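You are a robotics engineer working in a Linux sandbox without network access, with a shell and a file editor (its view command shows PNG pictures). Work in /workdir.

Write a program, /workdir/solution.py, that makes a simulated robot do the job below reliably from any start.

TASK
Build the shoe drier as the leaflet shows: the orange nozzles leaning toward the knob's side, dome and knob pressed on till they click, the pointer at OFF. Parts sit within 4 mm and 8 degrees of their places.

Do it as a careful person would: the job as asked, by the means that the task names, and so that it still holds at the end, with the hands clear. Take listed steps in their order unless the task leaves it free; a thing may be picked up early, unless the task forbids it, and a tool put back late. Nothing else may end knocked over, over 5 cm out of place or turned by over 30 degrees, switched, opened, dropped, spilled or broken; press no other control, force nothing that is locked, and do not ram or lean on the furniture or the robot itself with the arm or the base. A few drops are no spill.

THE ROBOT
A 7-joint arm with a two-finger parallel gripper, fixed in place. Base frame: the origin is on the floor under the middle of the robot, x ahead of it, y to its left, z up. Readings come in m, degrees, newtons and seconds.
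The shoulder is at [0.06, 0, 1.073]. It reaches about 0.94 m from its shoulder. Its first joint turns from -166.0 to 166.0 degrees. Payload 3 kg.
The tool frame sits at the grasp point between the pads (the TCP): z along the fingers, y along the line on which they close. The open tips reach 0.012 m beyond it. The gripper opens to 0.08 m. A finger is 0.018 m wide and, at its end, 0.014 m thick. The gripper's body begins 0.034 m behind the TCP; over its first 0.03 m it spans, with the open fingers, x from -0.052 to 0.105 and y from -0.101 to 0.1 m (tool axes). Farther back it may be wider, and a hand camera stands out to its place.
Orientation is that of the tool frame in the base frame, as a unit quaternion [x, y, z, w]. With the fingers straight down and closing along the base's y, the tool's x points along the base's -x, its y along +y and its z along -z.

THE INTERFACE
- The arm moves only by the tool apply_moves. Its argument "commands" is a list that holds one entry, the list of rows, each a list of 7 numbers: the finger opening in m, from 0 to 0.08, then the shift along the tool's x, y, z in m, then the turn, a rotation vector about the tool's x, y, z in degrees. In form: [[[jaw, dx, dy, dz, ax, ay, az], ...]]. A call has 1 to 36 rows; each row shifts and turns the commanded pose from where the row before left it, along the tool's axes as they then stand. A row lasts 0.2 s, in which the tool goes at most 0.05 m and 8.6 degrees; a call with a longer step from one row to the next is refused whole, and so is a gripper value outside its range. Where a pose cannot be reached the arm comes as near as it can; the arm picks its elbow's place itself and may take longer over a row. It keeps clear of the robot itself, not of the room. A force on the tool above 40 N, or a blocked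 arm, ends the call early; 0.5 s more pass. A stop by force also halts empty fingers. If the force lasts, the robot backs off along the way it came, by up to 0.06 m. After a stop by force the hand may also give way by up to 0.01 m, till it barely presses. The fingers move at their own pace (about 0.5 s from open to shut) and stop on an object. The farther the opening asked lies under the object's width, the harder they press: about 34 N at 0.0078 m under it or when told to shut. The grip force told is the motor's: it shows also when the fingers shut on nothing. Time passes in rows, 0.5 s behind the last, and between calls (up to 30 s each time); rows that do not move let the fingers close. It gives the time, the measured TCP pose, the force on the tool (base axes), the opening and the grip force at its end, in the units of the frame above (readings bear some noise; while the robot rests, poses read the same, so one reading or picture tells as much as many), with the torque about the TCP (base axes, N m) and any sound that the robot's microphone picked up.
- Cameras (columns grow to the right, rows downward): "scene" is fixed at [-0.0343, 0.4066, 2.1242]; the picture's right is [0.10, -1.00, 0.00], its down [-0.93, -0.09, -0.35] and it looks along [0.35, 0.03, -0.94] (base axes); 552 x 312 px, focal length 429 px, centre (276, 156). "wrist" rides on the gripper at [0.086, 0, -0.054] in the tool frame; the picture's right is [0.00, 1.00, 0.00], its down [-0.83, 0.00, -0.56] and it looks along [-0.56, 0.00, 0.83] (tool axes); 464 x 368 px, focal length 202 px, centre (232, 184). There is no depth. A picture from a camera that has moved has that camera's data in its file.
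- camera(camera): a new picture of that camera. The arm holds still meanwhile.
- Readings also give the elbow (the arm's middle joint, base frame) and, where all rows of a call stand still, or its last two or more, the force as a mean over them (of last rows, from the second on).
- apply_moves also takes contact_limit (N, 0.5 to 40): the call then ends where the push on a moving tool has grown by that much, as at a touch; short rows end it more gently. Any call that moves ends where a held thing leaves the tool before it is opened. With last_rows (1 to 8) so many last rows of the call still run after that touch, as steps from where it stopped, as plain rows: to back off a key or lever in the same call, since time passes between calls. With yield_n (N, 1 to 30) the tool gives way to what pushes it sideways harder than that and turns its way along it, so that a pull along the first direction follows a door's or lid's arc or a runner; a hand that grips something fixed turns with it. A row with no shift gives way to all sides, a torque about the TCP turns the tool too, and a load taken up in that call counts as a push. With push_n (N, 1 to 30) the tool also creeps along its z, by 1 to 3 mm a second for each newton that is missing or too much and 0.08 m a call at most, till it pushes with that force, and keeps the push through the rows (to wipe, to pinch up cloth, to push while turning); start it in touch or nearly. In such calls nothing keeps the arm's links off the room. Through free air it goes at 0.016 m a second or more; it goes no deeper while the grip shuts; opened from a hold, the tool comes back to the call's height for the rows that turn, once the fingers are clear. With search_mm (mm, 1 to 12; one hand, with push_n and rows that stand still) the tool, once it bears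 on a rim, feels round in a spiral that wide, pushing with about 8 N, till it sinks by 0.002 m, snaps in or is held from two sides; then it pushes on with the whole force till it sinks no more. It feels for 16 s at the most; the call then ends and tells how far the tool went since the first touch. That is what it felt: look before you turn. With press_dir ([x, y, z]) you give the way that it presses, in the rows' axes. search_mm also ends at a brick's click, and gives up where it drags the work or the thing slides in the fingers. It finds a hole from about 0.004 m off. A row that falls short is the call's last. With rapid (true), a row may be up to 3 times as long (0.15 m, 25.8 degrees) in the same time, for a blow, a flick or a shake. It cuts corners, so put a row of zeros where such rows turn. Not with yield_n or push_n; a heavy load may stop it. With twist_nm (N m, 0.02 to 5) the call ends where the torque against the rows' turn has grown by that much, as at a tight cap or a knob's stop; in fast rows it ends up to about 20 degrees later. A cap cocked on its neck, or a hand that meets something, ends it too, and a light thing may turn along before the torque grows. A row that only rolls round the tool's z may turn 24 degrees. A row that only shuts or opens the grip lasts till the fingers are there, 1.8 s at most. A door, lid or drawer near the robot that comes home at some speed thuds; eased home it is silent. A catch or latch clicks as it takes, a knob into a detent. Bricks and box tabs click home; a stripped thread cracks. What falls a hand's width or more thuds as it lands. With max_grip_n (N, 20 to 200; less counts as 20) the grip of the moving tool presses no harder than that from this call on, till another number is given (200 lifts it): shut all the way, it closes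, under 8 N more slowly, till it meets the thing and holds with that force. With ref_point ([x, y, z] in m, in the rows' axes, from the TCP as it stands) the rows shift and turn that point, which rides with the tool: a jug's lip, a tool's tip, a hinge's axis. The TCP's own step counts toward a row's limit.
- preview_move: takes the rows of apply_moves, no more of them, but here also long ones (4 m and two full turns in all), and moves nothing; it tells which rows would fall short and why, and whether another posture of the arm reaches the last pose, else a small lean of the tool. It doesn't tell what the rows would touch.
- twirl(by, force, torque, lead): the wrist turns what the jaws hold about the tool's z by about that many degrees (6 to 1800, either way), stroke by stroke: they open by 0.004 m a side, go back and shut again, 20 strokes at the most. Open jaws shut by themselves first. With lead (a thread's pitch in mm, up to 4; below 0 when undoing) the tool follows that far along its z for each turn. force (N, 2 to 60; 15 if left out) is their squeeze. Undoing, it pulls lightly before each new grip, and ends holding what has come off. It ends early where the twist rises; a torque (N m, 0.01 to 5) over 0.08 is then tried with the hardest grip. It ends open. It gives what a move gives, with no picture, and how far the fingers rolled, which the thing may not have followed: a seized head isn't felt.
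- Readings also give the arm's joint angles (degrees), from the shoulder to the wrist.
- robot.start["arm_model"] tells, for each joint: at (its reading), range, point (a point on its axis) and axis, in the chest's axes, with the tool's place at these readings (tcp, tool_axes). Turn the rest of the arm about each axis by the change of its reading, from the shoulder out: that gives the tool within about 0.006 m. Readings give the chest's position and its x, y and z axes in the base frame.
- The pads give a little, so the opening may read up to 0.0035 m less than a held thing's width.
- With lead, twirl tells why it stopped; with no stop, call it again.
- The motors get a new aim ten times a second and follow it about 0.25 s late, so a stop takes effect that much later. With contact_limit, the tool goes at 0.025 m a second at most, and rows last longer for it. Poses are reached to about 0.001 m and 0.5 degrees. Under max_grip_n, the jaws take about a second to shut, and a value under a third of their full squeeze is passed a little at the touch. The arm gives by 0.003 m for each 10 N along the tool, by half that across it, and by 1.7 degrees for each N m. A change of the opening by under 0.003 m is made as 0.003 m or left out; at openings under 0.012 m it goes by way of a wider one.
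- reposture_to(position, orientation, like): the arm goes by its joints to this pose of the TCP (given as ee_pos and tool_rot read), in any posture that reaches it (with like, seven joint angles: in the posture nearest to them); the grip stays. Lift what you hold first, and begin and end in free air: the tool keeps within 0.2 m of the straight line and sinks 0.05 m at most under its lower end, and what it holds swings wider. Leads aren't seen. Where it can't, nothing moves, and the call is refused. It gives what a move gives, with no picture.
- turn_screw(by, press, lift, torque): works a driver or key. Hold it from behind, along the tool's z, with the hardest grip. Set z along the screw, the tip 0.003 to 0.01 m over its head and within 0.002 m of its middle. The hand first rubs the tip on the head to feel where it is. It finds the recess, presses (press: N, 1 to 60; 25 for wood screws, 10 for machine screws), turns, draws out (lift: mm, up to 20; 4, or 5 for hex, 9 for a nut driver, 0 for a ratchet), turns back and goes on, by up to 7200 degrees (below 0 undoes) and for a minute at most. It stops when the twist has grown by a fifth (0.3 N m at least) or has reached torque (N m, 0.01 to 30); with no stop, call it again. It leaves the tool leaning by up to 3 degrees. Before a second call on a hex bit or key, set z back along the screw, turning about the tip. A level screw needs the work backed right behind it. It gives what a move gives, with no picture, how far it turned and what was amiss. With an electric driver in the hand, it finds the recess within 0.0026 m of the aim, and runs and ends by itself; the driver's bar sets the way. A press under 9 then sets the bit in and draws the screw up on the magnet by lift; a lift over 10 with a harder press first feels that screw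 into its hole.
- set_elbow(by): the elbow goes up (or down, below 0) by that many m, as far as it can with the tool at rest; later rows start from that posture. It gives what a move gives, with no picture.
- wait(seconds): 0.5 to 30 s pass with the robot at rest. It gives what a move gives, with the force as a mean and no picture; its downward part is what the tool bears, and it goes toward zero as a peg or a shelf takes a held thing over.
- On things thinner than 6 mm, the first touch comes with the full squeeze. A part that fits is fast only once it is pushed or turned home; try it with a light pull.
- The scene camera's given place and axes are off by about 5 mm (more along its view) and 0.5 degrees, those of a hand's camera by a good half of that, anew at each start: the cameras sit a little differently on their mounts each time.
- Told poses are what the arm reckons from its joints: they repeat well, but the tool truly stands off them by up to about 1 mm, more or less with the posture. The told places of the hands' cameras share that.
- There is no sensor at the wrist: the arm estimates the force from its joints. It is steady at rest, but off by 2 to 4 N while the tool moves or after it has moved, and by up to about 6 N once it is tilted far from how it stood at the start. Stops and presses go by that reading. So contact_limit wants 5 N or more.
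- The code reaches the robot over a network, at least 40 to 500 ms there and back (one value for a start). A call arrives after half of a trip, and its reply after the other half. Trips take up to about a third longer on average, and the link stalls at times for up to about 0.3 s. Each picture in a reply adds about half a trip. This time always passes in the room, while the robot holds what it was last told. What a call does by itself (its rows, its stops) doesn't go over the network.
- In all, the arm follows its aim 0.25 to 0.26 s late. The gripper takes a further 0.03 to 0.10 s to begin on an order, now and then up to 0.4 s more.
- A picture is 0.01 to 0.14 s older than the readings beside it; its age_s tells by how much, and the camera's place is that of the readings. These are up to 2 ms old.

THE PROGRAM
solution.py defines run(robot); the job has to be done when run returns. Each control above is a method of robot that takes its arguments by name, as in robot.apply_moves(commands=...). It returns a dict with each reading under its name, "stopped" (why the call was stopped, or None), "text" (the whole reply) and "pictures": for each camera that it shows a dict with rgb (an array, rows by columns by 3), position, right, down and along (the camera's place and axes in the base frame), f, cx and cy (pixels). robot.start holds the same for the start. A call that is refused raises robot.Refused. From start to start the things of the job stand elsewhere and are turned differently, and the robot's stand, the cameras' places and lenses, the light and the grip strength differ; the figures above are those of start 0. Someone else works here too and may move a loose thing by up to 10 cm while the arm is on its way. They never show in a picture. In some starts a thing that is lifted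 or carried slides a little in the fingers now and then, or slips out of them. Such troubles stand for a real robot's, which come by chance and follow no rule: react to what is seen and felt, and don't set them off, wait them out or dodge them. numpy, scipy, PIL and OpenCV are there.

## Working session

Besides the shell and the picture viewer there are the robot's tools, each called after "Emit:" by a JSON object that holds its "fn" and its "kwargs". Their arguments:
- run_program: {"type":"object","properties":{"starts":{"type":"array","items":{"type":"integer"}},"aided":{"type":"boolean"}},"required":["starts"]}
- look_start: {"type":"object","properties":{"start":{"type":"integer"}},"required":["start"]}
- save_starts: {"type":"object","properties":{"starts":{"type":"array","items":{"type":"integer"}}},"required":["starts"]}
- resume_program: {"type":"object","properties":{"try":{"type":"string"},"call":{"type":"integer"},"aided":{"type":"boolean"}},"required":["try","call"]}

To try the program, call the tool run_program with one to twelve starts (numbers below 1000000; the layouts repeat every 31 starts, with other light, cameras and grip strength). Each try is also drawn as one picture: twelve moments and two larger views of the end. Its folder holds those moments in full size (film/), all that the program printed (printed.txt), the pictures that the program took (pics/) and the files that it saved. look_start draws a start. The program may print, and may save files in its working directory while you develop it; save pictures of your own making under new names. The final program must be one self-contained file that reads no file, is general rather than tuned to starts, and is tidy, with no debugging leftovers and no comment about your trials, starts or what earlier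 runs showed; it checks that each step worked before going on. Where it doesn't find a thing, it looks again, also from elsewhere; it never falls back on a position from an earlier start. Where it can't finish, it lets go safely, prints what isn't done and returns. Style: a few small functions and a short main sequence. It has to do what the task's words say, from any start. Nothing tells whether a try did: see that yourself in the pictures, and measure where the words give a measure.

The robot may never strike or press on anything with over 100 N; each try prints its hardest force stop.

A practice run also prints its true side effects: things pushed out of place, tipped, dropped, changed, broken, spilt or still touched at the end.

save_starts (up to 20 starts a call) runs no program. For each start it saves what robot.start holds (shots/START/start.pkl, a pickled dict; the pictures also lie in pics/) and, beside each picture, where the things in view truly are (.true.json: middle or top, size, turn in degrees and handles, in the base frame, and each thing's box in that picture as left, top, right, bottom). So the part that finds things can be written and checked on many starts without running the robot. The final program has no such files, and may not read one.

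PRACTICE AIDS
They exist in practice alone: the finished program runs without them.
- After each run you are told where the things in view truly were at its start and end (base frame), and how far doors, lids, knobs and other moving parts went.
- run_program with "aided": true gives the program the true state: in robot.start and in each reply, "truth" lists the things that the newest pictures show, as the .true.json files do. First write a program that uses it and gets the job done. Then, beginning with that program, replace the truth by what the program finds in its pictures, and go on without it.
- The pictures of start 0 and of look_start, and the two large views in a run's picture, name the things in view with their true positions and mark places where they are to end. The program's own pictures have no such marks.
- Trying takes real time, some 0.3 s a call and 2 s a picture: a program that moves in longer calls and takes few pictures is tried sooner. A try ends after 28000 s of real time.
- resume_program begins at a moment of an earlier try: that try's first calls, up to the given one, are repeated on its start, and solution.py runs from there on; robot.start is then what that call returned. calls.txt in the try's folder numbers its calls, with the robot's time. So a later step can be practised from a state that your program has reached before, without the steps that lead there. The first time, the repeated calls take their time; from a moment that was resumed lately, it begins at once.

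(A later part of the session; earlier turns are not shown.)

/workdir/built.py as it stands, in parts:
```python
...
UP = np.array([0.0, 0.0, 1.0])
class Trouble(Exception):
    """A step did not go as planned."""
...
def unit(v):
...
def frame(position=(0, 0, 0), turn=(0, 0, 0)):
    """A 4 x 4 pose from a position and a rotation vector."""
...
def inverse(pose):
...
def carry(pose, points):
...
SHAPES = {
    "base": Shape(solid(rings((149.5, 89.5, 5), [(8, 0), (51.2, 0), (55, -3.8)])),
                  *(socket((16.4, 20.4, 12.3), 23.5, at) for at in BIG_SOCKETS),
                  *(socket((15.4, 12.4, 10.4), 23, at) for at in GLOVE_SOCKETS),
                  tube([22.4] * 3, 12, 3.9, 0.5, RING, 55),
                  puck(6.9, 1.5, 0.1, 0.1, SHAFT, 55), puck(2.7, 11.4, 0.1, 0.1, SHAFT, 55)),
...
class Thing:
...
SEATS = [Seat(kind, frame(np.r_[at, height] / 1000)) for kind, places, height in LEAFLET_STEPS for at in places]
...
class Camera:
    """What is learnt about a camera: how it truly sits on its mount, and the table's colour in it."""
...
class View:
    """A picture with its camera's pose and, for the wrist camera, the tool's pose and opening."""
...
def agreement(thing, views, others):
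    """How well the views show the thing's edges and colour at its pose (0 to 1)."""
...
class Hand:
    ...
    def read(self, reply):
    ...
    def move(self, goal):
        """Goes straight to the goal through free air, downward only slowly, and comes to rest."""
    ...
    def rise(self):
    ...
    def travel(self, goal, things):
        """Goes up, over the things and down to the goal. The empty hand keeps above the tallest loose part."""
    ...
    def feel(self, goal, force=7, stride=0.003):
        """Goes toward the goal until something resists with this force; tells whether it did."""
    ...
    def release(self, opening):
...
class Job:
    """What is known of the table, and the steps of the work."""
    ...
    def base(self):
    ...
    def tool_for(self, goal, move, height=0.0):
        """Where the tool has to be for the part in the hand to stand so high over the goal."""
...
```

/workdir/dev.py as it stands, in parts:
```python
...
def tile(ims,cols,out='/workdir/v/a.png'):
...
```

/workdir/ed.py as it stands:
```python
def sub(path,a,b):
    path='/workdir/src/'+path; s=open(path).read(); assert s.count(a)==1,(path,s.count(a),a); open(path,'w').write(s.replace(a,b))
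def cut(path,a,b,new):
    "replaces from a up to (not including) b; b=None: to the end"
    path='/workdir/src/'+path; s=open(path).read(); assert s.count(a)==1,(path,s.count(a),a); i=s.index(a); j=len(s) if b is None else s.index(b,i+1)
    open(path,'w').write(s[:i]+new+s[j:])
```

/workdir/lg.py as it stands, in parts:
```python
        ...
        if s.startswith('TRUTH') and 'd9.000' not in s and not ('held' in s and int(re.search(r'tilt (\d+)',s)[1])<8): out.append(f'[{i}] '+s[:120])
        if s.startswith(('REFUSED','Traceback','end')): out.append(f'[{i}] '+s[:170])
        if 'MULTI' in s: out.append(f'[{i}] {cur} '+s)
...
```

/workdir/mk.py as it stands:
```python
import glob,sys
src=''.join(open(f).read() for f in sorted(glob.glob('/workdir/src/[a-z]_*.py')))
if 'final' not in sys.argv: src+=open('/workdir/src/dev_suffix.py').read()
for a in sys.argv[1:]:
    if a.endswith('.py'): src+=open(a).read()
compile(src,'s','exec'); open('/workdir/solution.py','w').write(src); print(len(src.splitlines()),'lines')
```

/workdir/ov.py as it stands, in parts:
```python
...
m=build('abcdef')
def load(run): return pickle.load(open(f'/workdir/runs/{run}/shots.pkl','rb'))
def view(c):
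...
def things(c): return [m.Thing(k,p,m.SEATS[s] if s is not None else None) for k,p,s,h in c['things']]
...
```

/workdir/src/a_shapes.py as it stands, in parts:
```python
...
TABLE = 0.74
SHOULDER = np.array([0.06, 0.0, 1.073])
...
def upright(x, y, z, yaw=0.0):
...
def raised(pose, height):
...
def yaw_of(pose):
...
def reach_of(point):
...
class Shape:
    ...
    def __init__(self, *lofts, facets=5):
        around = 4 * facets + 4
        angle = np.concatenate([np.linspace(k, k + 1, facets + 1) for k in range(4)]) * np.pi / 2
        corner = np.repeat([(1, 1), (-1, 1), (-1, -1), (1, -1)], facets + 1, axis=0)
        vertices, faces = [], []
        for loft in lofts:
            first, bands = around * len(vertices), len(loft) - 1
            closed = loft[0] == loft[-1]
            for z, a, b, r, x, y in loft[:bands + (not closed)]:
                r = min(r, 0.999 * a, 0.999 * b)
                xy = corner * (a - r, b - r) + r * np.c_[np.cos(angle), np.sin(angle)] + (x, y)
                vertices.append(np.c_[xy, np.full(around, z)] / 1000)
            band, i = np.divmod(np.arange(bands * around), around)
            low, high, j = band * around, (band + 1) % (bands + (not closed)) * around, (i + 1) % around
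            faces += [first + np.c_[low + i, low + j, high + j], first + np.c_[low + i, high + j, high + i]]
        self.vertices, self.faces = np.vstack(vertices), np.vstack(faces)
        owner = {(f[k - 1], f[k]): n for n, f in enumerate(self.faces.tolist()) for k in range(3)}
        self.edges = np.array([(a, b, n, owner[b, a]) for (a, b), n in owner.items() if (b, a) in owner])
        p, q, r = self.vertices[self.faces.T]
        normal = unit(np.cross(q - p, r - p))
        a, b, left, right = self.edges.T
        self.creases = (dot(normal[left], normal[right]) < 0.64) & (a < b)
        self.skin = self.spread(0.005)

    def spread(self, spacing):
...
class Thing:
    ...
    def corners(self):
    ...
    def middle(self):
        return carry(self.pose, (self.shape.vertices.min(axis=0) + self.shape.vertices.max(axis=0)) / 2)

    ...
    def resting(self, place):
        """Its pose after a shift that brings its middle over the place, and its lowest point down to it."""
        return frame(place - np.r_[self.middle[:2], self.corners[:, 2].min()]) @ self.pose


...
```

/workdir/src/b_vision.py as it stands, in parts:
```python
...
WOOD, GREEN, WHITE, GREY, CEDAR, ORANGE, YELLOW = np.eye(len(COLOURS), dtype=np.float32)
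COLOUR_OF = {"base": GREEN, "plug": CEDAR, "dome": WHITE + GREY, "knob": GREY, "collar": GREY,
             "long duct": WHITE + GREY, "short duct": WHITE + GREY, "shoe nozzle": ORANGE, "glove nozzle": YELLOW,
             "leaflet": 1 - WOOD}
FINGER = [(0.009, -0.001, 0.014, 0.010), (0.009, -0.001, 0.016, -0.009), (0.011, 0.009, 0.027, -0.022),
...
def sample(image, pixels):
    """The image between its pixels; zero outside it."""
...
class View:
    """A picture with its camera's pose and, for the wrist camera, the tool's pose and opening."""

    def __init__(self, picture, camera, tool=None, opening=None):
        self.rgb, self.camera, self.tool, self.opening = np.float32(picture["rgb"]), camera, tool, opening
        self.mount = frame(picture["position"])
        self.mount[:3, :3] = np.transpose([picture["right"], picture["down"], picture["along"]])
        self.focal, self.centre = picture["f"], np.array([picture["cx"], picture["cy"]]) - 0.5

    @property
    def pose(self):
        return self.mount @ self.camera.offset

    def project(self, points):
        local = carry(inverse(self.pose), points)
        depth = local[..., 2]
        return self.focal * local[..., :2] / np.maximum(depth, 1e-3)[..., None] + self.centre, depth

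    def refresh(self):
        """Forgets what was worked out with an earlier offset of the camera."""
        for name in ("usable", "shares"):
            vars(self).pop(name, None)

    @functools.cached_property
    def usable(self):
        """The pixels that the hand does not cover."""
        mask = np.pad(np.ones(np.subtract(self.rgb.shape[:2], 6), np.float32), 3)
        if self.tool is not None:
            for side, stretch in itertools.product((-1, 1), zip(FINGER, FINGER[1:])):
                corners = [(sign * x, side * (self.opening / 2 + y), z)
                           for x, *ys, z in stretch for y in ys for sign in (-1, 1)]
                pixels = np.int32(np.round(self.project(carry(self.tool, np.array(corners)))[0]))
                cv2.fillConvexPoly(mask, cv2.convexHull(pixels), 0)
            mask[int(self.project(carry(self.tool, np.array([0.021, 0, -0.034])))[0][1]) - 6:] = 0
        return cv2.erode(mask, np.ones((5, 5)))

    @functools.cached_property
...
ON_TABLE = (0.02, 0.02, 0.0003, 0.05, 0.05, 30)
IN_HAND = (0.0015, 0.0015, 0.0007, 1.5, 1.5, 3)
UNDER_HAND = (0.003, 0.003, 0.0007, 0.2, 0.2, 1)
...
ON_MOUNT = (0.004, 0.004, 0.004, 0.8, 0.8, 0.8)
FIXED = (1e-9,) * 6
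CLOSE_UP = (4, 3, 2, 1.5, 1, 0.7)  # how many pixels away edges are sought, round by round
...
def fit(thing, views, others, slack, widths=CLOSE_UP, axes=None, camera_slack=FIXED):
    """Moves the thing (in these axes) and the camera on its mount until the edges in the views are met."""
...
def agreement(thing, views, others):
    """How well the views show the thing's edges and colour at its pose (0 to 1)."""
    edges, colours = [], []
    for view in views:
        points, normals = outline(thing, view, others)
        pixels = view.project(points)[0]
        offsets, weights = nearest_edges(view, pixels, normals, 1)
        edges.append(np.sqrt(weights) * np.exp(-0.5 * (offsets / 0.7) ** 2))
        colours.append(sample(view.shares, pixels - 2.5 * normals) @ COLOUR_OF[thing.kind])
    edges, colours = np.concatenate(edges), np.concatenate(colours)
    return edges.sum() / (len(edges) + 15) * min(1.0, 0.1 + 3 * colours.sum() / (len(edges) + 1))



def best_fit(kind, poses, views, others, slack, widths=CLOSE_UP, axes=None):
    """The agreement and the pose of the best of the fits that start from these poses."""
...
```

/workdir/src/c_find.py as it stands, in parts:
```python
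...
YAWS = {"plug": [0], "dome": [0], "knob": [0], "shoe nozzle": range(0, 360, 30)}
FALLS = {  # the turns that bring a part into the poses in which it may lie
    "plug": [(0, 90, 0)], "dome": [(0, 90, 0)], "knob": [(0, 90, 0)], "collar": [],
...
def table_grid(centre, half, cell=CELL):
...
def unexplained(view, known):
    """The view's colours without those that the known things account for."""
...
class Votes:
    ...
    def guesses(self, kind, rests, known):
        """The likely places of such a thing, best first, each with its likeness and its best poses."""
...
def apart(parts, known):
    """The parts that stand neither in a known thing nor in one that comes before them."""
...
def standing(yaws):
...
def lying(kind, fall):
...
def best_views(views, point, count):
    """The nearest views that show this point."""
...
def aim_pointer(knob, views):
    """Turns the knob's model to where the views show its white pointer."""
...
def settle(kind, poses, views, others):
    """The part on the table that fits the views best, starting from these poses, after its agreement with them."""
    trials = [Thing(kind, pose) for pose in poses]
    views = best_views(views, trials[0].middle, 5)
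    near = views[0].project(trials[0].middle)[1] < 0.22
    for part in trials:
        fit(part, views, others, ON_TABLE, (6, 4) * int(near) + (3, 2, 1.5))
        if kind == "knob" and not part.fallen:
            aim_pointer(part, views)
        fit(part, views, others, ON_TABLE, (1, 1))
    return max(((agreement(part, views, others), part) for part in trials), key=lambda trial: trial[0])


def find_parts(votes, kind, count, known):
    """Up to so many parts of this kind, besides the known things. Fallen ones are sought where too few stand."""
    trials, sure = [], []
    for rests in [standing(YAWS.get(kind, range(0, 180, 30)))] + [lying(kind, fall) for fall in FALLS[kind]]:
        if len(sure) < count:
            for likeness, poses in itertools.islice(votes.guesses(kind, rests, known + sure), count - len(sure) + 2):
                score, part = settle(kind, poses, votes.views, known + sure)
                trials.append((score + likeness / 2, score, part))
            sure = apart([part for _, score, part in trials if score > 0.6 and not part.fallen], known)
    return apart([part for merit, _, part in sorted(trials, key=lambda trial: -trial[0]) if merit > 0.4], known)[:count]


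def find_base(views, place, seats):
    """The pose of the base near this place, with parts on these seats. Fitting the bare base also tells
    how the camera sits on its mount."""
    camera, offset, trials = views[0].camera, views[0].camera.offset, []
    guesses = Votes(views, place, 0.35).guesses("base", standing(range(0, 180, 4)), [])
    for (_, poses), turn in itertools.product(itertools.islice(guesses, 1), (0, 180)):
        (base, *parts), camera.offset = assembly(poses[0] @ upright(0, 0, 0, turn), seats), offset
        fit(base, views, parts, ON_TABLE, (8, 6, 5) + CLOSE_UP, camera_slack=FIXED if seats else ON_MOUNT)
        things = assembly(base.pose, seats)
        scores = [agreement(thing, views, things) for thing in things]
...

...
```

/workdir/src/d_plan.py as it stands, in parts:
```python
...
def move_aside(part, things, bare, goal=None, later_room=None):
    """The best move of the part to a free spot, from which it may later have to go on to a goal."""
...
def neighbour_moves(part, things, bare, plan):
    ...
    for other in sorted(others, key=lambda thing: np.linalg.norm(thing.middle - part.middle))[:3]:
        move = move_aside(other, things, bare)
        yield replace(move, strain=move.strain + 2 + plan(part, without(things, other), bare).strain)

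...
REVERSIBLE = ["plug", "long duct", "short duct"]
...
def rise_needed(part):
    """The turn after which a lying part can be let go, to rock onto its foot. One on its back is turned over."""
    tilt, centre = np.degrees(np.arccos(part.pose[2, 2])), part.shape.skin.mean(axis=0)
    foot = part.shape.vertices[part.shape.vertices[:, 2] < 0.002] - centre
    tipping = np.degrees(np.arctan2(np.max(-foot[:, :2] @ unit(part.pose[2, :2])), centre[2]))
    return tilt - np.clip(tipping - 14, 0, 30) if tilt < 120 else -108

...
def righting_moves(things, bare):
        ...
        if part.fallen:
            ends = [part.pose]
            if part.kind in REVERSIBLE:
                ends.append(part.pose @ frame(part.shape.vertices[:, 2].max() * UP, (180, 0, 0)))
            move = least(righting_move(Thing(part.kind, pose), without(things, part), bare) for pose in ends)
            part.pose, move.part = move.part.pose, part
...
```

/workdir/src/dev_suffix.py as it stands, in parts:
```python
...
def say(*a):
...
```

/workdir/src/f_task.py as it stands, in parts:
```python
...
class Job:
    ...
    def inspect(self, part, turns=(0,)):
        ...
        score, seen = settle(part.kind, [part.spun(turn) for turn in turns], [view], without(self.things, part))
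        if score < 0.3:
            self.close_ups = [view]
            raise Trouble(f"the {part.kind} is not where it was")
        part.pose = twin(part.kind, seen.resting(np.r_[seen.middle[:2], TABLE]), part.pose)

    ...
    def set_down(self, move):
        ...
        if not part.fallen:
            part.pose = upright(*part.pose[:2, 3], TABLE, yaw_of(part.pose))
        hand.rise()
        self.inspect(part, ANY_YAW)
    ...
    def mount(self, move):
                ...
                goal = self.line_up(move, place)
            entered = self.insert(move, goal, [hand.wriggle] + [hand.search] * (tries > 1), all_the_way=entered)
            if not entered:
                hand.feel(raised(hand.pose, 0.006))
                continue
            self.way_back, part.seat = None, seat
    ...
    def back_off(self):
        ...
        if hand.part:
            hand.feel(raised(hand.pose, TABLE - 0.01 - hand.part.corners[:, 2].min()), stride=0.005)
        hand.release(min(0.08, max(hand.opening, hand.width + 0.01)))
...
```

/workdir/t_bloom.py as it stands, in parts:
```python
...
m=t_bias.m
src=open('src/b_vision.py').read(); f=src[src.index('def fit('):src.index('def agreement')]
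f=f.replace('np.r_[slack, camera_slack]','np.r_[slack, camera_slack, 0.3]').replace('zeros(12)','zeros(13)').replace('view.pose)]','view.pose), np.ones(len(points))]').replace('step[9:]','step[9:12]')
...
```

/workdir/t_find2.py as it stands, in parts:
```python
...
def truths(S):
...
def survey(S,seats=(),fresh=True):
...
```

```bash
cd /workdir && export OMP_NUM_THREADS=1 OPENBLAS_NUM_THREADS=1 && python - <<'EOF'
from ed import *
sub('b_vision.py','''"shoe nozzle": ORANGE, "glove nozzle": YELLOW,
             "leaflet": 1 - WOOD}''','''"shoe nozzle": ORANGE + 0.3 * CEDAR,
             "glove nozzle": YELLOW, "leaflet": 1 - WOOD}''')
sub('b_vision.py','''(len(edges) + 1))



def best_fit''','''(len(edges) + 1))


def best_fit''')
sub('b_vision.py','''FIXED = (1e-9,) * 6''','''ANYHOW = (0.02, 0.02, 0.02, 30, 30, 30)
FIXED = (1e-9,) * 6''')
sub('c_find.py','''def find_parts(''','''def tumbled_poses(views, kind, known):
    """Poses, any way up and at any height, in which such a part covers its colour in all the views."""
    random, skin = np.random.default_rng(0), SHAPES[kind].skin
    centre, size = skin.mean(axis=0), np.ptp(skin, axis=0).max()
    probes = random.choice(skin - centre, 60)
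    signs = [cv2.GaussianBlur(unexplained(view, known) @ COLOUR_OF[kind]
                              - 0.5 * view.shares @ (WOOD + GREEN), (0, 0), 1) for view in views]

    def support(points):
        return sum(sample(sign, view.project(points)[0]) for view, sign in zip(views, signs))

    space = np.array([table_grid(known[0].middle, 0.7, 0.01) + z * UP for z in np.arange(0.01, 0.13, 0.01)])
    amount = ndimage.gaussian_filter(np.maximum(support(space), 0) ** 2, 0.8)
    peaks = amount == ndimage.maximum_filter(amount, 7)
    for peak in space[peaks][np.argsort(-amount[peaks])[:4]]:
        places, turns, merits = np.tile(peak, (120, 1)), Rotation.random(120, random).as_matrix(), np.full(120, -np.inf)
        for step in np.geomspace(0.4, 0.03, 50):
            new_places = places + random.normal(0, step * size / 3, (120, 3))
            new_turns = Rotation.from_rotvec(random.normal(0, step, (120, 3))).as_matrix() @ turns
            new_merits = support(new_places[:, None] + probes @ new_turns.transpose(0, 2, 1)).mean(axis=1)
            better = new_merits > merits
            places[better], turns[better], merits[better] = new_places[better], new_turns[better], new_merits[better]
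        best = np.argsort(-merits)[:16]
        yield merits[best[0]], [frame(places[n], Rotation.from_matrix(turns[n]).as_rotvec(degrees=True)) @ frame(-centre) for n in best]


def find_parts(''')
EOF
cat > t_free.py <<'EOF'
"""t_free.py RUN[:first] : free search for each tilted/raised part"""
from t_find2 import *
def one(arg):
    run,_,first=arg.partition(':'); S=load(run); S=S[int(first):][:9] if first else S[-9:]
    job,V,tr=survey(S); out=[arg]
    for t in tr:
        k=NAMES[t['name']]
        if k in('base','leaflet') or (t['tilt']<5 and t['foot_top_z'][0]<.745): continue
        known=[x for x in job.things if x.kind in('base','leaflet') or np.linalg.norm(x.middle-t['centre'])>.03 and any(NAMES[o['name']]==x.kind and np.linalg.norm(x.middle-o['centre'])<.01 for o in tr)]
        t0=time.time(); res=[]
        for mer,poses in m.tumbled_poses(V,k,known):
            vs=m.best_views(V,m.Thing(k,poses[0]).middle,5)
            sc,pose=m.best_fit(k,poses,vs,known,m.ANYHOW,(4,3,2,1.5,1,1)); x=m.Thing(k,pose)
            res.append(f'[m{mer:.1f} a{sc:.2f} d{np.linalg.norm(x.middle-t["centre"])*1000:.0f} t{np.degrees(np.arccos(np.clip(pose[2,2],-1,1))):.0f}]')
        out.append(f'  {k:12s} tilt {t["tilt"]} z{t["centre"][2]} {time.time()-t0:.0f}s '+' '.join(res))
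    return '\n'.join(out)
if __name__=='__main__':
    import multiprocessing as mp
    with mp.Pool(2) as p:
        for l in p.imap(one,sys.argv[1:]): print(l,flush=True)
EOF
time python t_free.py 020_start7 020_start10 020_start16 020_start20 022_start4:35 022_start28:98
```

```text
020_start7
  plug         tilt 90 z0.758 19s [m5.2 a0.65 d1 t92] [m1.3 a0.43 d445 t30] [m1.0 a0.34 d344 t152] [m0.0 a0.04 d839 t112]
  long duct    tilt 90 z0.757 13s [m6.3 a0.89 d2 t90] [m6.5 a0.89 d1 t90] [m4.4 a0.24 d635 t95] [m4.5 a0.40 d585 t89]
  shoe nozzle  tilt 69 z0.759 12s [m4.1 a0.79 d1 t69] [m0.2 a0.76 d175 t1] [m0.2 a0.21 d68 t108] [m0.1 a0.25 d739 t119]
  short duct   tilt 90 z0.752 15s [m5.5 a0.85 d1 t90] [m5.0 a0.19 d563 t102] [m4.8 a0.40 d655 t86] [m4.0 a0.18 d522 t62]
  glove nozzle tilt 94 z0.751 12s [m5.9 a0.39 d6 t45] [m0.5 a0.26 d628 t107] [m0.7 a0.31 d829 t132] [m0.3 a0.14 d289 t45]
  long duct    tilt 90 z0.753 16s [m5.5 a0.89 d1 t90] [m5.5 a0.89 d1 t90] [m4.4 a0.24 d765 t95] [m4.5 a0.40 d665 t89]
  short duct   tilt 90 z0.749 11s [m4.7 a0.65 d7 t99] [m5.0 a0.19 d360 t102] [m4.8 a0.40 d532 t86] [m4.0 a0.18 d370 t62]
  glove nozzle tilt 113 z0.759 12s [m5.1 a0.45 d10 t18] [m0.5 a0.26 d556 t107] [m0.7 a0.31 d759 t132] [m0.3 a0.14 d323 t45]
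020_start10
  plug         tilt 180 z0.755 12s [m5.7 a0.62 d1 t177] [m1.7 a0.41 d263 t114] [m0.9 a0.33 d345 t66] [m0.7 a0.22 d365 t127]
  long duct    tilt 67 z0.783 13s [m6.0 a0.79 d1 t67] [m4.0 a0.33 d602 t104] [m3.0 a0.12 d290 t56] [m2.8 a0.36 d1043 t90]
  shoe nozzle  tilt 90 z0.757 17s [m4.6 a0.37 d7 t23] [m0.1 a0.59 d198 t141] [m0.2 a0.49 d194 t65] [m-1.2 a0.27 d287 t64]
  short duct   tilt 90 z0.749 13s [m7.0 a0.40 d485 t67] [m6.2 a0.71 d1 t90] [m4.0 a0.42 d579 t87] [m3.0 a0.07 d596 t49]
  glove nozzle tilt 94 z0.751 11s [m4.3 a0.42 d4 t102] [m0.8 a0.19 d80 t106] [m0.0 a0.26 d131 t153] [m-0.0 a0.06 d127 t146]
  long duct    tilt 90 z0.757 17s [m6.1 a0.75 d1 t90] [m6.0 a0.67 d395 t66] [m4.0 a0.42 d568 t95] [m3.0 a0.09 d606 t51]
  shoe nozzle  tilt 143 z0.766 11s [m2.3 a0.41 d13 t135] [m0.5 a0.67 d196 t88] [m-1.2 a0.26 d356 t65] [m0.0 a0.00 d1412 t117]
  short duct   tilt 90 z0.749 14s [m7.0 a0.40 d683 t67] [m6.1 a0.67 d2 t90] [m4.0 a0.42 d581 t87] [m3.0 a0.07 d818 t49]
  glove nozzle tilt 94 z0.751 11s [m6.8 a0.68 d4 t89] [m-0.0 a0.06 d221 t145] [m0.0 a0.00 d1304 t111] [m0.0 a0.00 d847 t57]
020_start16
  plug         tilt 180 z0.755 10s [m4.0 a0.56 d2 t167] [m1.2 a0.42 d228 t30] [m0.6 a0.35 d267 t112] [m0.0 a0.13 d758 t103]
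  long duct    tilt 90 z0.757 12s [m5.0 a0.68 d5 t90] [m3.9 a0.26 d422 t124] [m4.3 a0.25 d506 t50] [m4.3 a0.24 d504 t131]
  short duct   tilt 90 z0.749 10s [m6.7 a0.82 d1 t90] [m4.9 a0.39 d655 t97] [m5.2 a0.32 d514 t124] [m3.9 a0.22 d440 t118]
  glove nozzle tilt 94 z0.751 10s [m3.4 a0.50 d6 t112] [m0.0 a0.13 d405 t113] [m0.0 a0.14 d272 t116] [m0.0 a0.15 d197 t104]
  shoe nozzle  tilt 143 z0.766 12s [m2.4 a0.51 d9 t26] [m-1.1 a0.28 d279 t47] [m0.0 a0.11 d504 t72] [m0.0 a0.11 d329 t6]
  short duct   tilt 90 z0.752 11s [m4.9 a0.41 d702 t81] [m5.2 a0.32 d270 t58] [m3.7 a0.82 d1 t90] [m3.9 a0.22 d215 t118]
020_start20
  long duct    tilt 90 z0.753 13s [m5.7 a0.87 d0 t90] [m5.7 a0.87 d0 t90] [m3.0 a0.35 d1023 t109] [m2.5 a0.51 d384 t91]
  short duct   tilt 90 z0.749 10s [m5.5 a0.72 d3 t90] [m3.0 a0.25 d620 t119] [m2.9 a0.49 d909 t91] [m2.5 a0.22 d265 t133]
  glove nozzle tilt 94 z0.751 10s [m5.7 a0.64 d1 t95] [m0.0 a0.21 d456 t62] [m0.2 a0.21 d550 t112] [m0.1 a0.14 d633 t54]
  long duct    tilt 90 z0.753 11s [m5.7 a0.84 d1 t90] [m3.0 a0.36 d916 t71] [m2.6 a0.57 d315 t110] [m1.9 a0.25 d623 t154]
  shoe nozzle  tilt 90 z0.757 10s [m5.0 a0.39 d1 t17] [m0.2 a0.34 d680 t108] [m0.1 a0.76 d148 t0] [m-0.9 a0.21 d451 t55]
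  short duct   tilt 90 z0.752 13s [m5.4 a0.79 d2 t90] [m3.0 a0.25 d438 t119] [m2.9 a0.49 d927 t91] [m2.5 a0.22 d450 t133]
  glove nozzle tilt 94 z0.057 9s [m0.0 a0.14 d843 t73] [m0.2 a0.24 d885 t154] [m0.1 a0.13 d1168 t54] [m0.1 a0.20 d685 t93]
  knob         tilt 90 z0.755 9s [m2.8 a0.75 d2 t93] [m2.7 a0.37 d255 t136] [m1.1 a0.27 d389 t109] [m0.6 a0.29 d221 t135]
  plug         tilt 90 z0.758 9s [m4.2 a0.67 d1 t93] [m1.9 a0.55 d447 t91] [m0.6 a0.31 d423 t77] [m0.3 a0.36 d1076 t123]
022_start4:35
  plug         tilt 180 z0.81 10s [m5.4 a0.48 d2 t153] [m1.3 a0.45 d190 t147] [m0.7 a0.43 d300 t80] [m0.0 a0.09 d648 t45]
022_start28:98
  plug         tilt 0 z0.811 8s [m1.2 a0.45 d180 t157] [m1.3 a0.34 d253 t8] [m1.2 a0.37 d206 t2] [m1.4 a0.34 d266 t99]
  collar       tilt 0 z0.806 9s [m0.7 a0.33 d716 t24] [m0.6 a0.24 d586 t105] [m0.6 a0.24 d606 t90] [m0.4 a0.34 d801 t32]
  long duct    tilt 0 z0.875 8s [m4.1 a0.22 d782 t100] [m4.2 a0.34 d793 t92] [m2.9 a0.34 d718 t49] [m2.3 a0.36 d776 t91]
  collar       tilt 0 z0.806 9s [m0.7 a0.33 d755 t24] [m0.6 a0.24 d479 t105] [m0.6 a0.24 d498 t90] [m0.4 a0.34 d855 t32]
  long duct    tilt 0 z0.875 8s [m4.1 a0.22 d800 t100] [m4.2 a0.34 d820 t92] [m2.9 a0.34 d661 t49] [m2.3 a0.36 d699 t91]
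  shoe nozzle  tilt 69 z0.759 7s [m4.6 a0.74 d2 t69] [m0.3 a0.67 d221 t1] [m0.3 a0.67 d221 t0] [m-0.5 a0.03 d186 t31]
  dome         tilt 0 z0.814 7s [m3.8 a0.16 d674 t76] [m4.1 a0.21 d704 t76] [m2.8 a0.36 d758 t39] [m2.2 a0.31 d695 t26]
  knob         tilt 0 z0.807 7s [m1.0 a0.31 d786 t39] [m0.9 a0.25 d554 t130] [m0.9 a0.26 d562 t104] [m0.4 a0.43 d640 t152]
real	6m42.731s
user	10m37.482s
sys	0m0.876s
```

```bash
cd /workdir && grep -n "def tumbled_poses" -A 28 src/c_find.py && grep -n "ORANGE + " src/b_vision.py && python -c "
import scipy,numpy,cv2;print(scipy.__version__,numpy.__version__,cv2.__version__)"
```

```text
150:def tumbled_poses(views, kind, known):
151-    """Poses, any way up and at any height, in which such a part covers its colour in all the views."""
152-    random, skin = np.random.default_rng(0), SHAPES[kind].skin
153-    centre, size = skin.mean(axis=0), np.ptp(skin, axis=0).max()
154-    probes = random.choice(skin - centre, 60)
155-    signs = [cv2.GaussianBlur(unexplained(view, known) @ COLOUR_OF[kind]
156-                              - 0.5 * view.shares @ (WOOD + GREEN), (0, 0), 1) for view in views]
157-
158-    def support(points):
159-        return sum(sample(sign, view.project(points)[0]) for view, sign in zip(views, signs))
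160-
161-    space = np.array([table_grid(known[0].middle, 0.7, 0.01) + z * UP for z in np.arange(0.01, 0.13, 0.01)])
162-    amount = ndimage.gaussian_filter(np.maximum(support(space), 0) ** 2, 0.8)
163-    peaks = amount == ndimage.maximum_filter(amount, 7)
164-    for peak in space[peaks][np.argsort(-amount[peaks])[:4]]:
165-        places, turns, merits = np.tile(peak, (120, 1)), Rotation.random(120, random).as_matrix(), np.full(120, -np.inf)
166-        for step in np.geomspace(0.4, 0.03, 50):
167-            new_places = places + random.normal(0, step * size / 3, (120, 3))
168-            new_turns = Rotation.from_rotvec(random.normal(0, step, (120, 3))).as_matrix() @ turns
169-            new_merits = support(new_places[:, None] + probes @ new_turns.transpose(0, 2, 1)).mean(axis=1)
170-            better = new_merits > merits
171-            places[better], turns[better], merits[better] = new_places[better], new_turns[better], new_merits[better]
172-        best = np.argsort(-merits)[:16]
173-        yield merits[best[0]], [frame(places[n], Rotation.from_matrix(turns[n]).as_rotvec(degrees=True)) @ frame(-centre) for n in best]
174-
175-
176-def find_parts(votes, kind, count, known):
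177-    """Up to so many parts of this kind, besides the known things. Fallen ones are sought where too few stand."""
178-    trials, sure = [], []
17:             "long duct": WHITE + GREY, "short duct": WHITE + GREY, "shoe nozzle": ORANGE + 0.3 * CEDAR,
1.16.1 2.3.5 4.12.0
```

```bash
cd /workdir && export OMP_NUM_THREADS=1 OPENBLAS_NUM_THREADS=1 && python - <<'EOF'
from ed import *
cut('c_find.py','def tumbled_poses(','def find_parts(','''def nudged(poses, shift, turn, random):
    """The poses, each shifted and turned at random by about so much."""
    steps = np.tile(np.eye(4), (len(poses), 1, 1))
    steps[:, :3, :3] = Rotation.from_rotvec(random.normal(0, turn, (len(poses), 3)), degrees=True).as_matrix()
    steps[:, :3, 3] = random.normal(0, shift, (len(poses), 3))
    return poses @ steps


def find_tumbled(views, kind, known):
    """Fits of such a part in any pose, as on the base or leaning on something, each after its agreement.
    They start from random poses that are nudged until the part covers its colour in all the views."""
    random, skin = np.random.default_rng(0), SHAPES[kind].skin
    centred, size = frame(-skin.mean(axis=0)), np.ptp(skin, axis=0).max()
    probes = carry(centred, random.choice(skin, 60))
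    signs = [cv2.GaussianBlur(unexplained(view, known) @ COLOUR_OF[kind] - 0.5 * view.shares @ (WOOD + GREEN),
                              (0, 0), 1) for view in views]

    def support(points):
        return sum(sample(sign, view.project(points)[0]) for view, sign in zip(views, signs))

    space = np.array([table_grid(known[0].middle, 0.7, 0.01) + z * UP for z in np.arange(0.01, 0.13, 0.01)])
    amount = ndimage.gaussian_filter(np.maximum(support(space), 0) ** 2, 0.8)
    peaks = amount == ndimage.maximum_filter(amount, 7)
    for peak in space[peaks][np.argsort(-amount[peaks])[:4]]:
        poses, merits = nudged(np.array([frame(peak)] * 80), 0, 180, random), np.full(80, -np.inf)
        for step in np.geomspace(0.3, 0.03, 40):
            others = nudged(poses, step * size / 3, step * 40, random)
            rivals = support(others[:, None, :3, 3] + probes @ others[:, :3, :3].transpose(0, 2, 1)).mean(axis=1)
            poses[rivals > merits], merits = others[rivals > merits], np.maximum(rivals, merits)
        if merits.max() > 0.2 * len(views):
            trial = functools.partial(best_fit, kind, views=best_views(views, peak, 5), others=known, slack=ANYHOW,
                                      widths=(4, 3, 2, 1.5, 1))
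            best = trial(poses[np.argsort(-merits)[:40:2]] @ centred)
            for turn in (90, 25, 10):
                poses = nudged(np.array([best[1] @ inverse(centred)] * 12), 0.001, turn, random)
                best = trial([best[1], *(poses @ centred)])
            yield best[0], Thing(kind, best[1])


''')
EOF
cat > t_free.py <<'EOF'
"""t_free.py RUN[:first] : free search for each tilted/raised part"""
from t_find2 import *
import os
def one(arg):
    run,_,first=arg.partition(':'); S=load(run); S=S[int(first):][:9] if first else S[-9:]
    f=f'v/free_{arg}.pkl'; tr=truths(S)
    if not os.path.exists(f):
        job,V,tr=survey(S); pickle.dump(([(t.kind,t.pose) for t in job.things],V[0].camera.offset,V[0].camera.table_colour),open(f,'wb'))
    T,off,col=pickle.load(open(f,'rb')); T=[m.Thing(*t) for t in T]; cam=m.Camera(); cam.offset=off; cam.table_colour=col
    V=[m.View(dict(c,rgb=cv2.imdecode(c['rgb'],1)),cam,c['tool'],c['w']) for c in S]; out=[arg]; done=set()
    for t in tr:
        k=NAMES[t['name']]
        if k in('base','leaflet') or (t['tilt']<5 and t['foot_top_z'][0]<.745) or t['centre'][2]<.7: continue
        if KINDS and k not in KINDS: continue
        known=[x for x in T if x.kind in('base','leaflet') or np.linalg.norm(x.middle-t['centre'])>.03 and any(NAMES[o['name']]==x.kind and np.linalg.norm(x.middle-o['centre'])<.01 for o in tr)]
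        t0=time.time(); res=[]
        for sc,x in m.find_tumbled(V,k,known):
            res.append(f'[a{sc:.2f} d{np.linalg.norm(x.middle-t["centre"])*1000:.0f} t{np.degrees(np.arccos(np.clip(x.pose[2,2],-1,1))):.0f}]')
        out.append(f'  {k:12s} tilt {t["tilt"]} z{t["centre"][2]} {time.time()-t0:.0f}s '+' '.join(res))
    return '\n'.join(out)
KINDS=[k.replace('_',' ') for k in os.environ.get('K','').split()]
if __name__=='__main__':
    import multiprocessing as mp
    with mp.Pool(2) as p:
        for l in p.imap(one,sys.argv[1:]): print(l,flush=True)
EOF
time K="plug shoe_nozzle glove_nozzle" python t_free.py 020_start7 020_start10 020_start16 020_start20 022_start4:35
```

```text
020_start7
  plug         tilt 90 z0.758 8s [a0.65 d1 t92]
  shoe nozzle  tilt 69 z0.759 7s [a0.79 d1 t69]
  glove nozzle tilt 94 z0.751 7s [a0.46 d4 t67]
  glove nozzle tilt 113 z0.759 7s [a0.70 d3 t108]
020_start10
  plug         tilt 180 z0.755 7s [a0.62 d1 t2]
  shoe nozzle  tilt 90 z0.757 7s [a0.68 d1 t88]
  glove nozzle tilt 94 z0.751 7s [a0.68 d1 t91]
  shoe nozzle  tilt 143 z0.766 7s [a0.61 d2 t140]
  glove nozzle tilt 94 z0.751 7s [a0.68 d4 t89]
020_start16
  plug         tilt 180 z0.755 7s [a0.65 d1 t4]
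  glove nozzle tilt 94 z0.751 7s [a0.76 d1 t92]
  shoe nozzle  tilt 143 z0.766 7s [a0.48 d20 t56]
020_start20
  glove nozzle tilt 94 z0.751 7s [a0.81 d1 t92]
  shoe nozzle  tilt 90 z0.757 7s [a0.77 d1 t89]
  plug         tilt 90 z0.758 6s [a0.67 d1 t87]
022_start4:35
  plug         tilt 180 z0.81 8s [a0.70 d0 t177]
real	2m44.729s
user	5m2.894s
sys	0m0.630s
```

```bash
cd /workdir && export OMP_NUM_THREADS=1 OPENBLAS_NUM_THREADS=1 && python - <<'EOF'
from ed import *
sub('a_shapes.py','''    @property
    def fallen(self):
        return self.pose[2, 2] < 0.7
''','''    @property
    def bottom(self):
        return self.corners[:, 2].min()

    @property
    def tilt(self):
        return np.degrees(np.arccos(np.clip(self.pose[2, 2], -1, 1)))

    @property
    def fallen(self):
        return self.tilt > 45

    def flipped(self):
        """Its pose with its ends exchanged."""
        return self.pose @ frame(self.shape.vertices[:, 2].max() * UP, (180, 0, 0))

    def straightened(self):
        """Its pose when stood exactly upright."""
        return upright(*self.middle[:2], self.bottom, yaw_of(self.pose)) @ frame(-self.shape.middle * (1, 1, 0))
''')
sub('a_shapes.py','''        return carry(self.pose, (self.shape.vertices.min(axis=0) + self.shape.vertices.max(axis=0)) / 2)''','''        return carry(self.pose, self.shape.middle)''')
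sub('a_shapes.py','''        self.skin = self.spread(0.005)
''','''        self.skin, self.middle = self.spread(0.005), (self.vertices.min(axis=0) + self.vertices.max(axis=0)) / 2
''')
sub('a_shapes.py','''np.r_[self.middle[:2], self.corners[:, 2].min()]''','''np.r_[self.middle[:2], self.bottom]''')
sub('b_vision.py','''IN_HAND = (''','''LYING = (0.02, 0.02, 0.0003, 1.5, 1.5, 30)
IN_HAND = (''')
sub('c_find.py','''    near = views[0].project(trials[0].middle)[1] < 0.22
    for part in trials:
        fit(part, views, others, ON_TABLE, (6, 4) * int(near) + (3, 2, 1.5))
        if kind == "knob" and not part.fallen:
            aim_pointer(part, views)
        fit(part, views, others, ON_TABLE, (1, 1))
''','''    near = views[0].project(trials[0].middle)[1] < 0.22
    for part in trials:
        fit(part, views, others, ON_TABLE, (6, 4) * int(near) + (3, 2, 1.5))
        if kind == "knob" and not part.fallen:
            aim_pointer(part, views)
        fit(part, views, others, LYING if part.tilt > 5 else ON_TABLE, (1, 1), frame(part.middle))
''')
cut('c_find.py','def find_tumbled(','def find_base(','''def fit_freely(kind, poses, views, others, random):
    """The agreement and the part that fits best, starting from these poses and then from turns of the best."""
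    trial = functools.partial(best_fit, kind, views=views, others=others, slack=ANYHOW, widths=(4, 3, 2, 1.5, 1))
    (score, pose), middle = trial(poses), frame(SHAPES[kind].middle)
    for turn in (90, 25, 10):
        score, pose = trial([pose, *nudged([pose @ middle] * 12, 0.001, turn, random) @ inverse(middle)])
    part = Thing(kind, pose)
    if kind in ALIKE_AT_BOTH_ENDS and part.tilt > 90:
        part.pose = part.flipped()
    return score, Thing(kind, part.straightened()) if part.tilt < 7 else part


def find_tumbled(views, kind, known):
    """Such parts in any pose, as on the base or leaning on something, each after its likeness and agreement.
    Random poses are nudged until the part covers its colour in all the views, and are then fitted."""
    random, shape = np.random.default_rng(0), SHAPES[kind]
    probes, size = random.choice(shape.skin, 60) - shape.middle, np.ptp(shape.skin, axis=0).max()
    signs = [cv2.GaussianBlur(unexplained(view, known) @ COLOUR_OF[kind] - 0.5 * view.shares @ (WOOD + GREEN),
                              (0, 0), 1) for view in views]

    def support(points):
        return np.mean([sample(sign, view.project(points)[0]) for view, sign in zip(views, signs)], axis=0)

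    space = np.array([table_grid(SHOULDER, 0.85, 0.01) + z * UP for z in np.arange(0.01, 0.13, 0.01)])
    amount = ndimage.gaussian_filter(np.maximum(support(space), 0) ** 2 * (reach_of(space) < 0.85), 0.8)
    peaks = amount == ndimage.maximum_filter(amount, 7)
    for peak in space[peaks][np.argsort(-amount[peaks])[:5]]:
        poses, merits = nudged([frame(peak)] * 80, 0, 180, random), np.full(80, -np.inf)
        for step in np.geomspace(0.3, 0.03, 40):
            rivals = nudged(poses, step * size / 3, step * 40, random)
            theirs = support(rivals[:, None, :3, 3] + probes @ rivals[:, :3, :3].transpose(0, 2, 1)).mean(axis=1)
            poses[theirs > merits], merits = rivals[theirs > merits], np.maximum(theirs, merits)
        if merits.max() > 0.15:
            starts = poses[np.argsort(-merits)[:40:2]] @ frame(-shape.middle)
            yield merits.max(), *fit_freely(kind, starts, best_views(views, peak, 5), known, random)


def find_parts(votes, kind, count, known):
    """Up to so many parts of this kind, besides the known things. Where too few stand on the table,
    they are sought lying on it, and then in any pose."""
    trials, sure = [], []
    for rests in [standing(YAWS.get(kind, range(0, 180, 30)))] + [lying(kind, fall) for fall in FALLS[kind]]:
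        if len(sure) < count:
            for likeness, poses in itertools.islice(votes.guesses(kind, rests, known + sure), count - len(sure) + 2):
                score, part = settle(kind, poses, votes.views, known + sure)
                trials.append((score + likeness / 2, score, part))
            sure = apart([part for _, score, part in trials if score > 0.6 and not part.fallen], known)
    sure = apart([part for _, score, part in trials if score > 0.6], known)
    trials = [trial for trial in trials if trial[0] > 0.4 and apart([trial[2]], known)]
    if len(sure) < count:
        trials += [(score + likeness / 2 - 0.08, score, part)
                   for likeness, score, part in find_tumbled(votes.views, kind, known + sure) if score > 0.5]
    return apart([part for _, _, part in sorted(trials, key=lambda trial: -trial[0])], [])[:count]


''')
sub('c_find.py','''FALLS = {''','''ALIKE_AT_BOTH_ENDS = ["plug", "dome", "knob", "long duct", "short duct"]
FALLS = {''')
sub('d_plan.py','''    tilt, centre = np.degrees(np.arccos(part.pose[2, 2])), part.shape.skin.mean(axis=0)
''','''    centre = part.shape.skin.mean(axis=0)
''')
sub('d_plan.py','''    return tilt - np.clip(tipping - 14, 0, 30) if tilt < 120 else -108''','''    return part.tilt - np.clip(tipping - 14, 0, 30) if part.tilt < 120 else -108''')
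sub('d_plan.py','''            ends = [part.pose]
            if part.kind in REVERSIBLE:
                ends.append(part.pose @ frame(part.shape.vertices[:, 2].max() * UP, (180, 0, 0)))
''','''            ends = [part.pose] + [part.flipped()] * (part.kind in REVERSIBLE)
''')
sub('d_plan.py','''        move = move_aside(other, things, bare)
''','''        move = move_aside(other, things, bare[np.linalg.norm(bare - part.middle, axis=1) > 0.18])
''')
sub('f_task.py','''        if score < 0.3:
            self.close_ups''','''        if score < (0.3 if part.kind == "plug" else 0.4):
            self.close_ups''')
sub('f_task.py','''np.r_[seen.middle[:2], TABLE]), part.pose)''','''np.r_[seen.middle[:2], part.bottom]), part.pose)''')
sub('f_task.py','''            part.pose = upright(*part.pose[:2, 3], TABLE, yaw_of(part.pose))
        hand.rise()''','''            part.pose = upright(*part.pose[:3, 3], yaw_of(part.pose))
        part.pose = raised(part.pose, Thing(part.kind, move.goal).bottom - part.bottom)
        hand.rise()''')
sub('f_task.py','''TABLE - 0.01 - hand.part.corners[:, 2].min())''','''TABLE - 0.01 - hand.part.bottom)''')
sub('f_task.py','''hand.feel(raised(hand.pose, 0.006))
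                continue''','''hand.feel(raised(hand.pose, 0.008))
                continue''')
sub('f_task.py','''[hand.search] * (tries > 1)''','''[hand.search] * (tries > 0)''')
EOF
time python t_find2.py 020_start7 020_start10 020_start16 020_start20 022_start4:35 022_start22:0
```

```text
020_start7 t49
   plug d0.9 tilt 89/90 a0.64
   long duct d1.4 tilt 90/90 a0.89
   shoe nozzle d1.5 tilt 68/69 a0.79
   short duct d1.1 tilt 90/90 a0.86
   glove nozzle d0.9 tilt 93/94 a0.78
   long duct d1.5 tilt 90/90 a0.88
   short duct d0.7 tilt 90/90 a0.71
   glove nozzle d7.4 tilt 94/113 a0.52 BAD
020_start10 t103
   plug d1.3 tilt 0/180 a0.61
   collar d1.5 tilt 0/0 a0.58
   long duct d0.8 tilt 67/67 a0.79
   shoe nozzle d0.6 tilt 89/90 a0.67
   short duct d1.3 tilt 90/90 a0.72
   glove nozzle d0.9 tilt 93/94 a0.67
   long duct d1.1 tilt 90/90 a0.75
   shoe nozzle d1.0 tilt 142/143 a0.59
   short duct d1.7 tilt 90/90 a0.66
   glove nozzle d2.4 tilt 93/94 a0.66
020_start16 t43
   plug d1.0 tilt 0/180 a0.63
   long duct d0.6 tilt 90/90 a0.84
   short duct d0.8 tilt 90/90 a0.81
   glove nozzle d1.3 tilt 93/94 a0.75
   shoe nozzle d0.9 tilt 144/143 a0.64
   short duct d1.3 tilt 90/90 a0.67
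020_start20 t46
   long duct d0.4 tilt 90/90 a0.86
   short duct d0.9 tilt 90/90 a0.69
   glove nozzle d0.9 tilt 93/94 a0.80
   long duct d0.5 tilt 90/90 a0.82
   shoe nozzle d0.4 tilt 89/90 a0.77
   short duct d0.6 tilt 90/90 a0.77
   MISSED glove nozzle [0.177, -0.122, 0.057] tilt 94
   knob d1.3 tilt 90/90 a0.78
   plug d0.9 tilt 91/90 a0.62
022_start4:35 t23
   plug d0.7 tilt 0/180 a0.65
022_start22:0 t16
real	2m23.577s
user	4m38.954s
sys	0m0.536s
```

```bash
cd /workdir && export OMP_NUM_THREADS=1 OPENBLAS_NUM_THREADS=1 && python - <<'EOF'
from ed import *
cut('c_find.py','def find_parts(','def find_base(','''def find_parts(votes, kind, count, known):
    """Up to so many parts of this kind, besides the known things. Where too few stand on the table,
    they are sought lying on it, and then in any pose."""
    trials, sure = [], []
    for rests in [standing(YAWS.get(kind, range(0, 180, 30)))] + [lying(kind, fall) for fall in FALLS[kind]]:
        if len(sure) < count:
            for likeness, poses in itertools.islice(votes.guesses(kind, rests, known + sure), count - len(sure) + 2):
                score, part = settle(kind, poses, votes.views, known + sure)
                trials += [(likeness, score, part)] * bool(score + likeness / 2 > 0.4)
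            sure = apart([part for _, score, part in trials if score > 0.6 and not part.fallen], known)
    trials = [trial for trial in trials if apart([trial[2]], known)]
    sure = apart([part for _, score, part in trials if score > 0.6], [])
    if len(sure) < count:
        trials += [(likeness, score - 0.06, part)
                   for likeness, score, part in find_tumbled(votes.views, kind, known + sure) if score > 0.5]
    return apart([part for _, _, part in sorted(trials, key=lambda trial: -trial[0] - 4 * trial[1])], [])[:count]


''')
EOF
cat > x_slip.py <<'EOF'

# forced drops: the fingers open at a chosen point of the carry
_mount = Job.mount
PLAN = {}
def _dropping_mount(self, move):
    hand = self.hand
    if not PLAN:
        rng = PLAN['rng'] = np.random.default_rng(int(abs(self.robot.start['pictures']['wrist']['f']) * 1e4) + SEED)
        PLAN['seats'] = set(rng.choice(len(SEATS), DROPS, replace=False).tolist())
    rng, n = PLAN['rng'], SEATS.index(move.seat)
    if n in PLAN['seats']:
        PLAN['seats'].discard(n)
        goal = self.tool_for(self.base.pose @ move.seat.place, move, 0.055)
        back = (hand.pose[:3, 3] - goal[:3, 3]) * (1, 1, 0); d = min(np.linalg.norm(back), rng.uniform(0, BACK))
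        try: hand.travel(frame(unit(back) * d + UP * rng.uniform(0, 0.02)) @ goal, self.things)
        except Trouble: hand.travel(goal, self.things)
        say('DROP', move.part.kind, n, 'back %.3f' % d); hand.release(move.opening)
        raise Trouble('forced drop of the ' + move.part.kind)
    return _mount(self, move)
Job.mount = _dropping_mount
SEED, DROPS, BACK = 0, 3, 0.12
EOF
sed -i "s/if s.startswith(('REFUSED','Traceback','end'))/if s.startswith(('REFUSED','Traceback','end','DROP'))/" lg.py
time python t_find2.py 020_start7 022_start28:98 && python mk.py x_slip.py
```

```text
020_start7 t50
   plug d0.9 tilt 89/90 a0.64
   long duct d1.4 tilt 90/90 a0.89
   shoe nozzle d1.5 tilt 68/69 a0.79
   short duct d1.1 tilt 90/90 a0.86
   glove nozzle d0.9 tilt 93/94 a0.78
   long duct d1.5 tilt 90/90 a0.88
   short duct d0.7 tilt 90/90 a0.71
   glove nozzle d7.4 tilt 94/113 a0.52 BAD
022_start28:98 t49
   MISSED plug [0.622, -0.182, 0.811] tilt 0
   MISSED collar [0.728, -0.097, 0.806] tilt 0
   MISSED long duct [0.608, -0.096, 0.875] tilt 0
   MISSED collar [0.608, -0.095, 0.806] tilt 0
   MISSED long duct [0.728, -0.097, 0.875] tilt 0
   shoe nozzle d1.8 tilt 69/69 a0.72
   MISSED dome [0.622, -0.182, 0.814] tilt 0
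   MISSED knob [0.712, -0.183, 0.807] tilt 0
   FALSE long duct [ 1.148 -0.552  0.753] tilt 90 a0.42
1630 lines
real	0m50.863s
user	1m38.703s
sys	0m0.387s
```

```bash
cd /workdir && export OMP_NUM_THREADS=1 OPENBLAS_NUM_THREADS=1 && python - <<'EOF'
from ed import *
sub('c_find.py','''    trials = [trial for trial in trials if apart([trial[2]], known)]
''','''    trials = [trial for trial in trials if apart([trial[2]], known) and reach_of(trial[2].middle) < 0.9]
''')
EOF
cat > t_x.py <<'EOF'
from t_find2 import *
ft=m.find_tumbled
def f(views,kind,known):
    for l,s,p in ft(views,kind,known):
        print(kind,'%.2f %.2f'%(l,s),np.round(p.middle,3),'%.0f'%p.tilt,[k.kind for k in known]); yield l,s,p
m.find_tumbled=f
print(one('020_start7'))
EOF
python t_x.py
```

```text
glove nozzle 0.56 0.48 [0.578 0.252 0.764] 83 ['base', 'leaflet', 'shoe nozzle', 'shoe nozzle', 'glove nozzle']
020_start7 t50
   plug d0.9 tilt 89/90 a0.64
   long duct d1.4 tilt 90/90 a0.89
   shoe nozzle d1.5 tilt 68/69 a0.79
   short duct d1.1 tilt 90/90 a0.86
   glove nozzle d0.9 tilt 93/94 a0.78
   long duct d1.5 tilt 90/90 a0.88
   short duct d0.7 tilt 90/90 a0.71
   glove nozzle d7.4 tilt 94/113 a0.52 BAD
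```

```bash
cd /workdir && export OMP_NUM_THREADS=1 OPENBLAS_NUM_THREADS=1 && python - <<'EOF'
from ed import *
sub('c_find.py','''    for turn in (90, 25, 10):
        score, pose = trial([pose, *nudged([pose @ middle] * 12, 0.001, turn, random) @ inverse(middle)])
''','''    quarter_turns = np.array([frame(turn=turn) for turn in Rotation.create_group("O").as_rotvec(degrees=True)])
    for turn in (0, 25, 10):
        turns = nudged([frame()] * 14, 0.001, turn, random) if turn else quarter_turns
        score, pose = trial([pose, *pose @ middle @ turns @ inverse(middle)])
''')
s=open('t_free.py').read()
s=s.replace("for sc,x in m.find_tumbled(V,k,known):","for sc,x in many(V,k,known):").replace("def one(arg):","""rg=np.random.default_rng
def many(V,k,known):
    for seed in range(3):
        np.random.default_rng=lambda s: rg(seed)
        for l,sc,x in m.find_tumbled(V,k,known): yield sc,x
def one(arg):""")
open('t_free.py','w').write(s)
EOF
time K="shoe_nozzle glove_nozzle" python t_free.py 020_start7 020_start10 020_start16 020_start20
```

```text
020_start7
  shoe nozzle  tilt 69 z0.759 30s [a0.79 d1 t69] [a0.79 d1 t69] [a0.79 d1 t69]
  glove nozzle tilt 94 z0.751 26s [a0.76 d1 t94] [a0.76 d1 t94] [a0.76 d1 t93]
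  glove nozzle tilt 113 z0.759 26s [a0.49 d4 t57] [a0.78 d1 t111] [a0.51 d15 t61]
020_start10
  shoe nozzle  tilt 90 z0.757 29s [a0.67 d1 t88] [a0.67 d1 t88] [a0.67 d1 t88]
  glove nozzle tilt 94 z0.751 24s [a0.67 d1 t91] [a0.65 d3 t87] [a0.68 d1 t91]
  shoe nozzle  tilt 143 z0.766 23s [a0.60 d2 t141] [a0.43 d18 t42] [a0.46 d11 t67]
  glove nozzle tilt 94 z0.751 25s [a0.68 d4 t89] [a0.68 d4 t89] [a0.68 d4 t89]
020_start16
  glove nozzle tilt 94 z0.751 26s [a0.76 d1 t92] [a0.76 d1 t92] [a0.76 d1 t92]
  shoe nozzle  tilt 143 z0.766 25s [a0.49 d29 t49] [a0.48 d12 t109] [a0.50 d14 t79]
020_start20
  glove nozzle tilt 94 z0.751 26s [a0.81 d1 t92] [a0.81 d1 t93] [a0.81 d1 t93]
  shoe nozzle  tilt 90 z0.757 23s [a0.77 d1 t90] [a0.77 d0 t89] [a0.77 d0 t89]
real	2m30.313s
user	4m40.162s
sys	0m0.410s
```

```bash
cd /workdir && python mk.py x_slip.py && rm -rf src_v3 && cp -r src src_v3
```

```text
1632 lines
```

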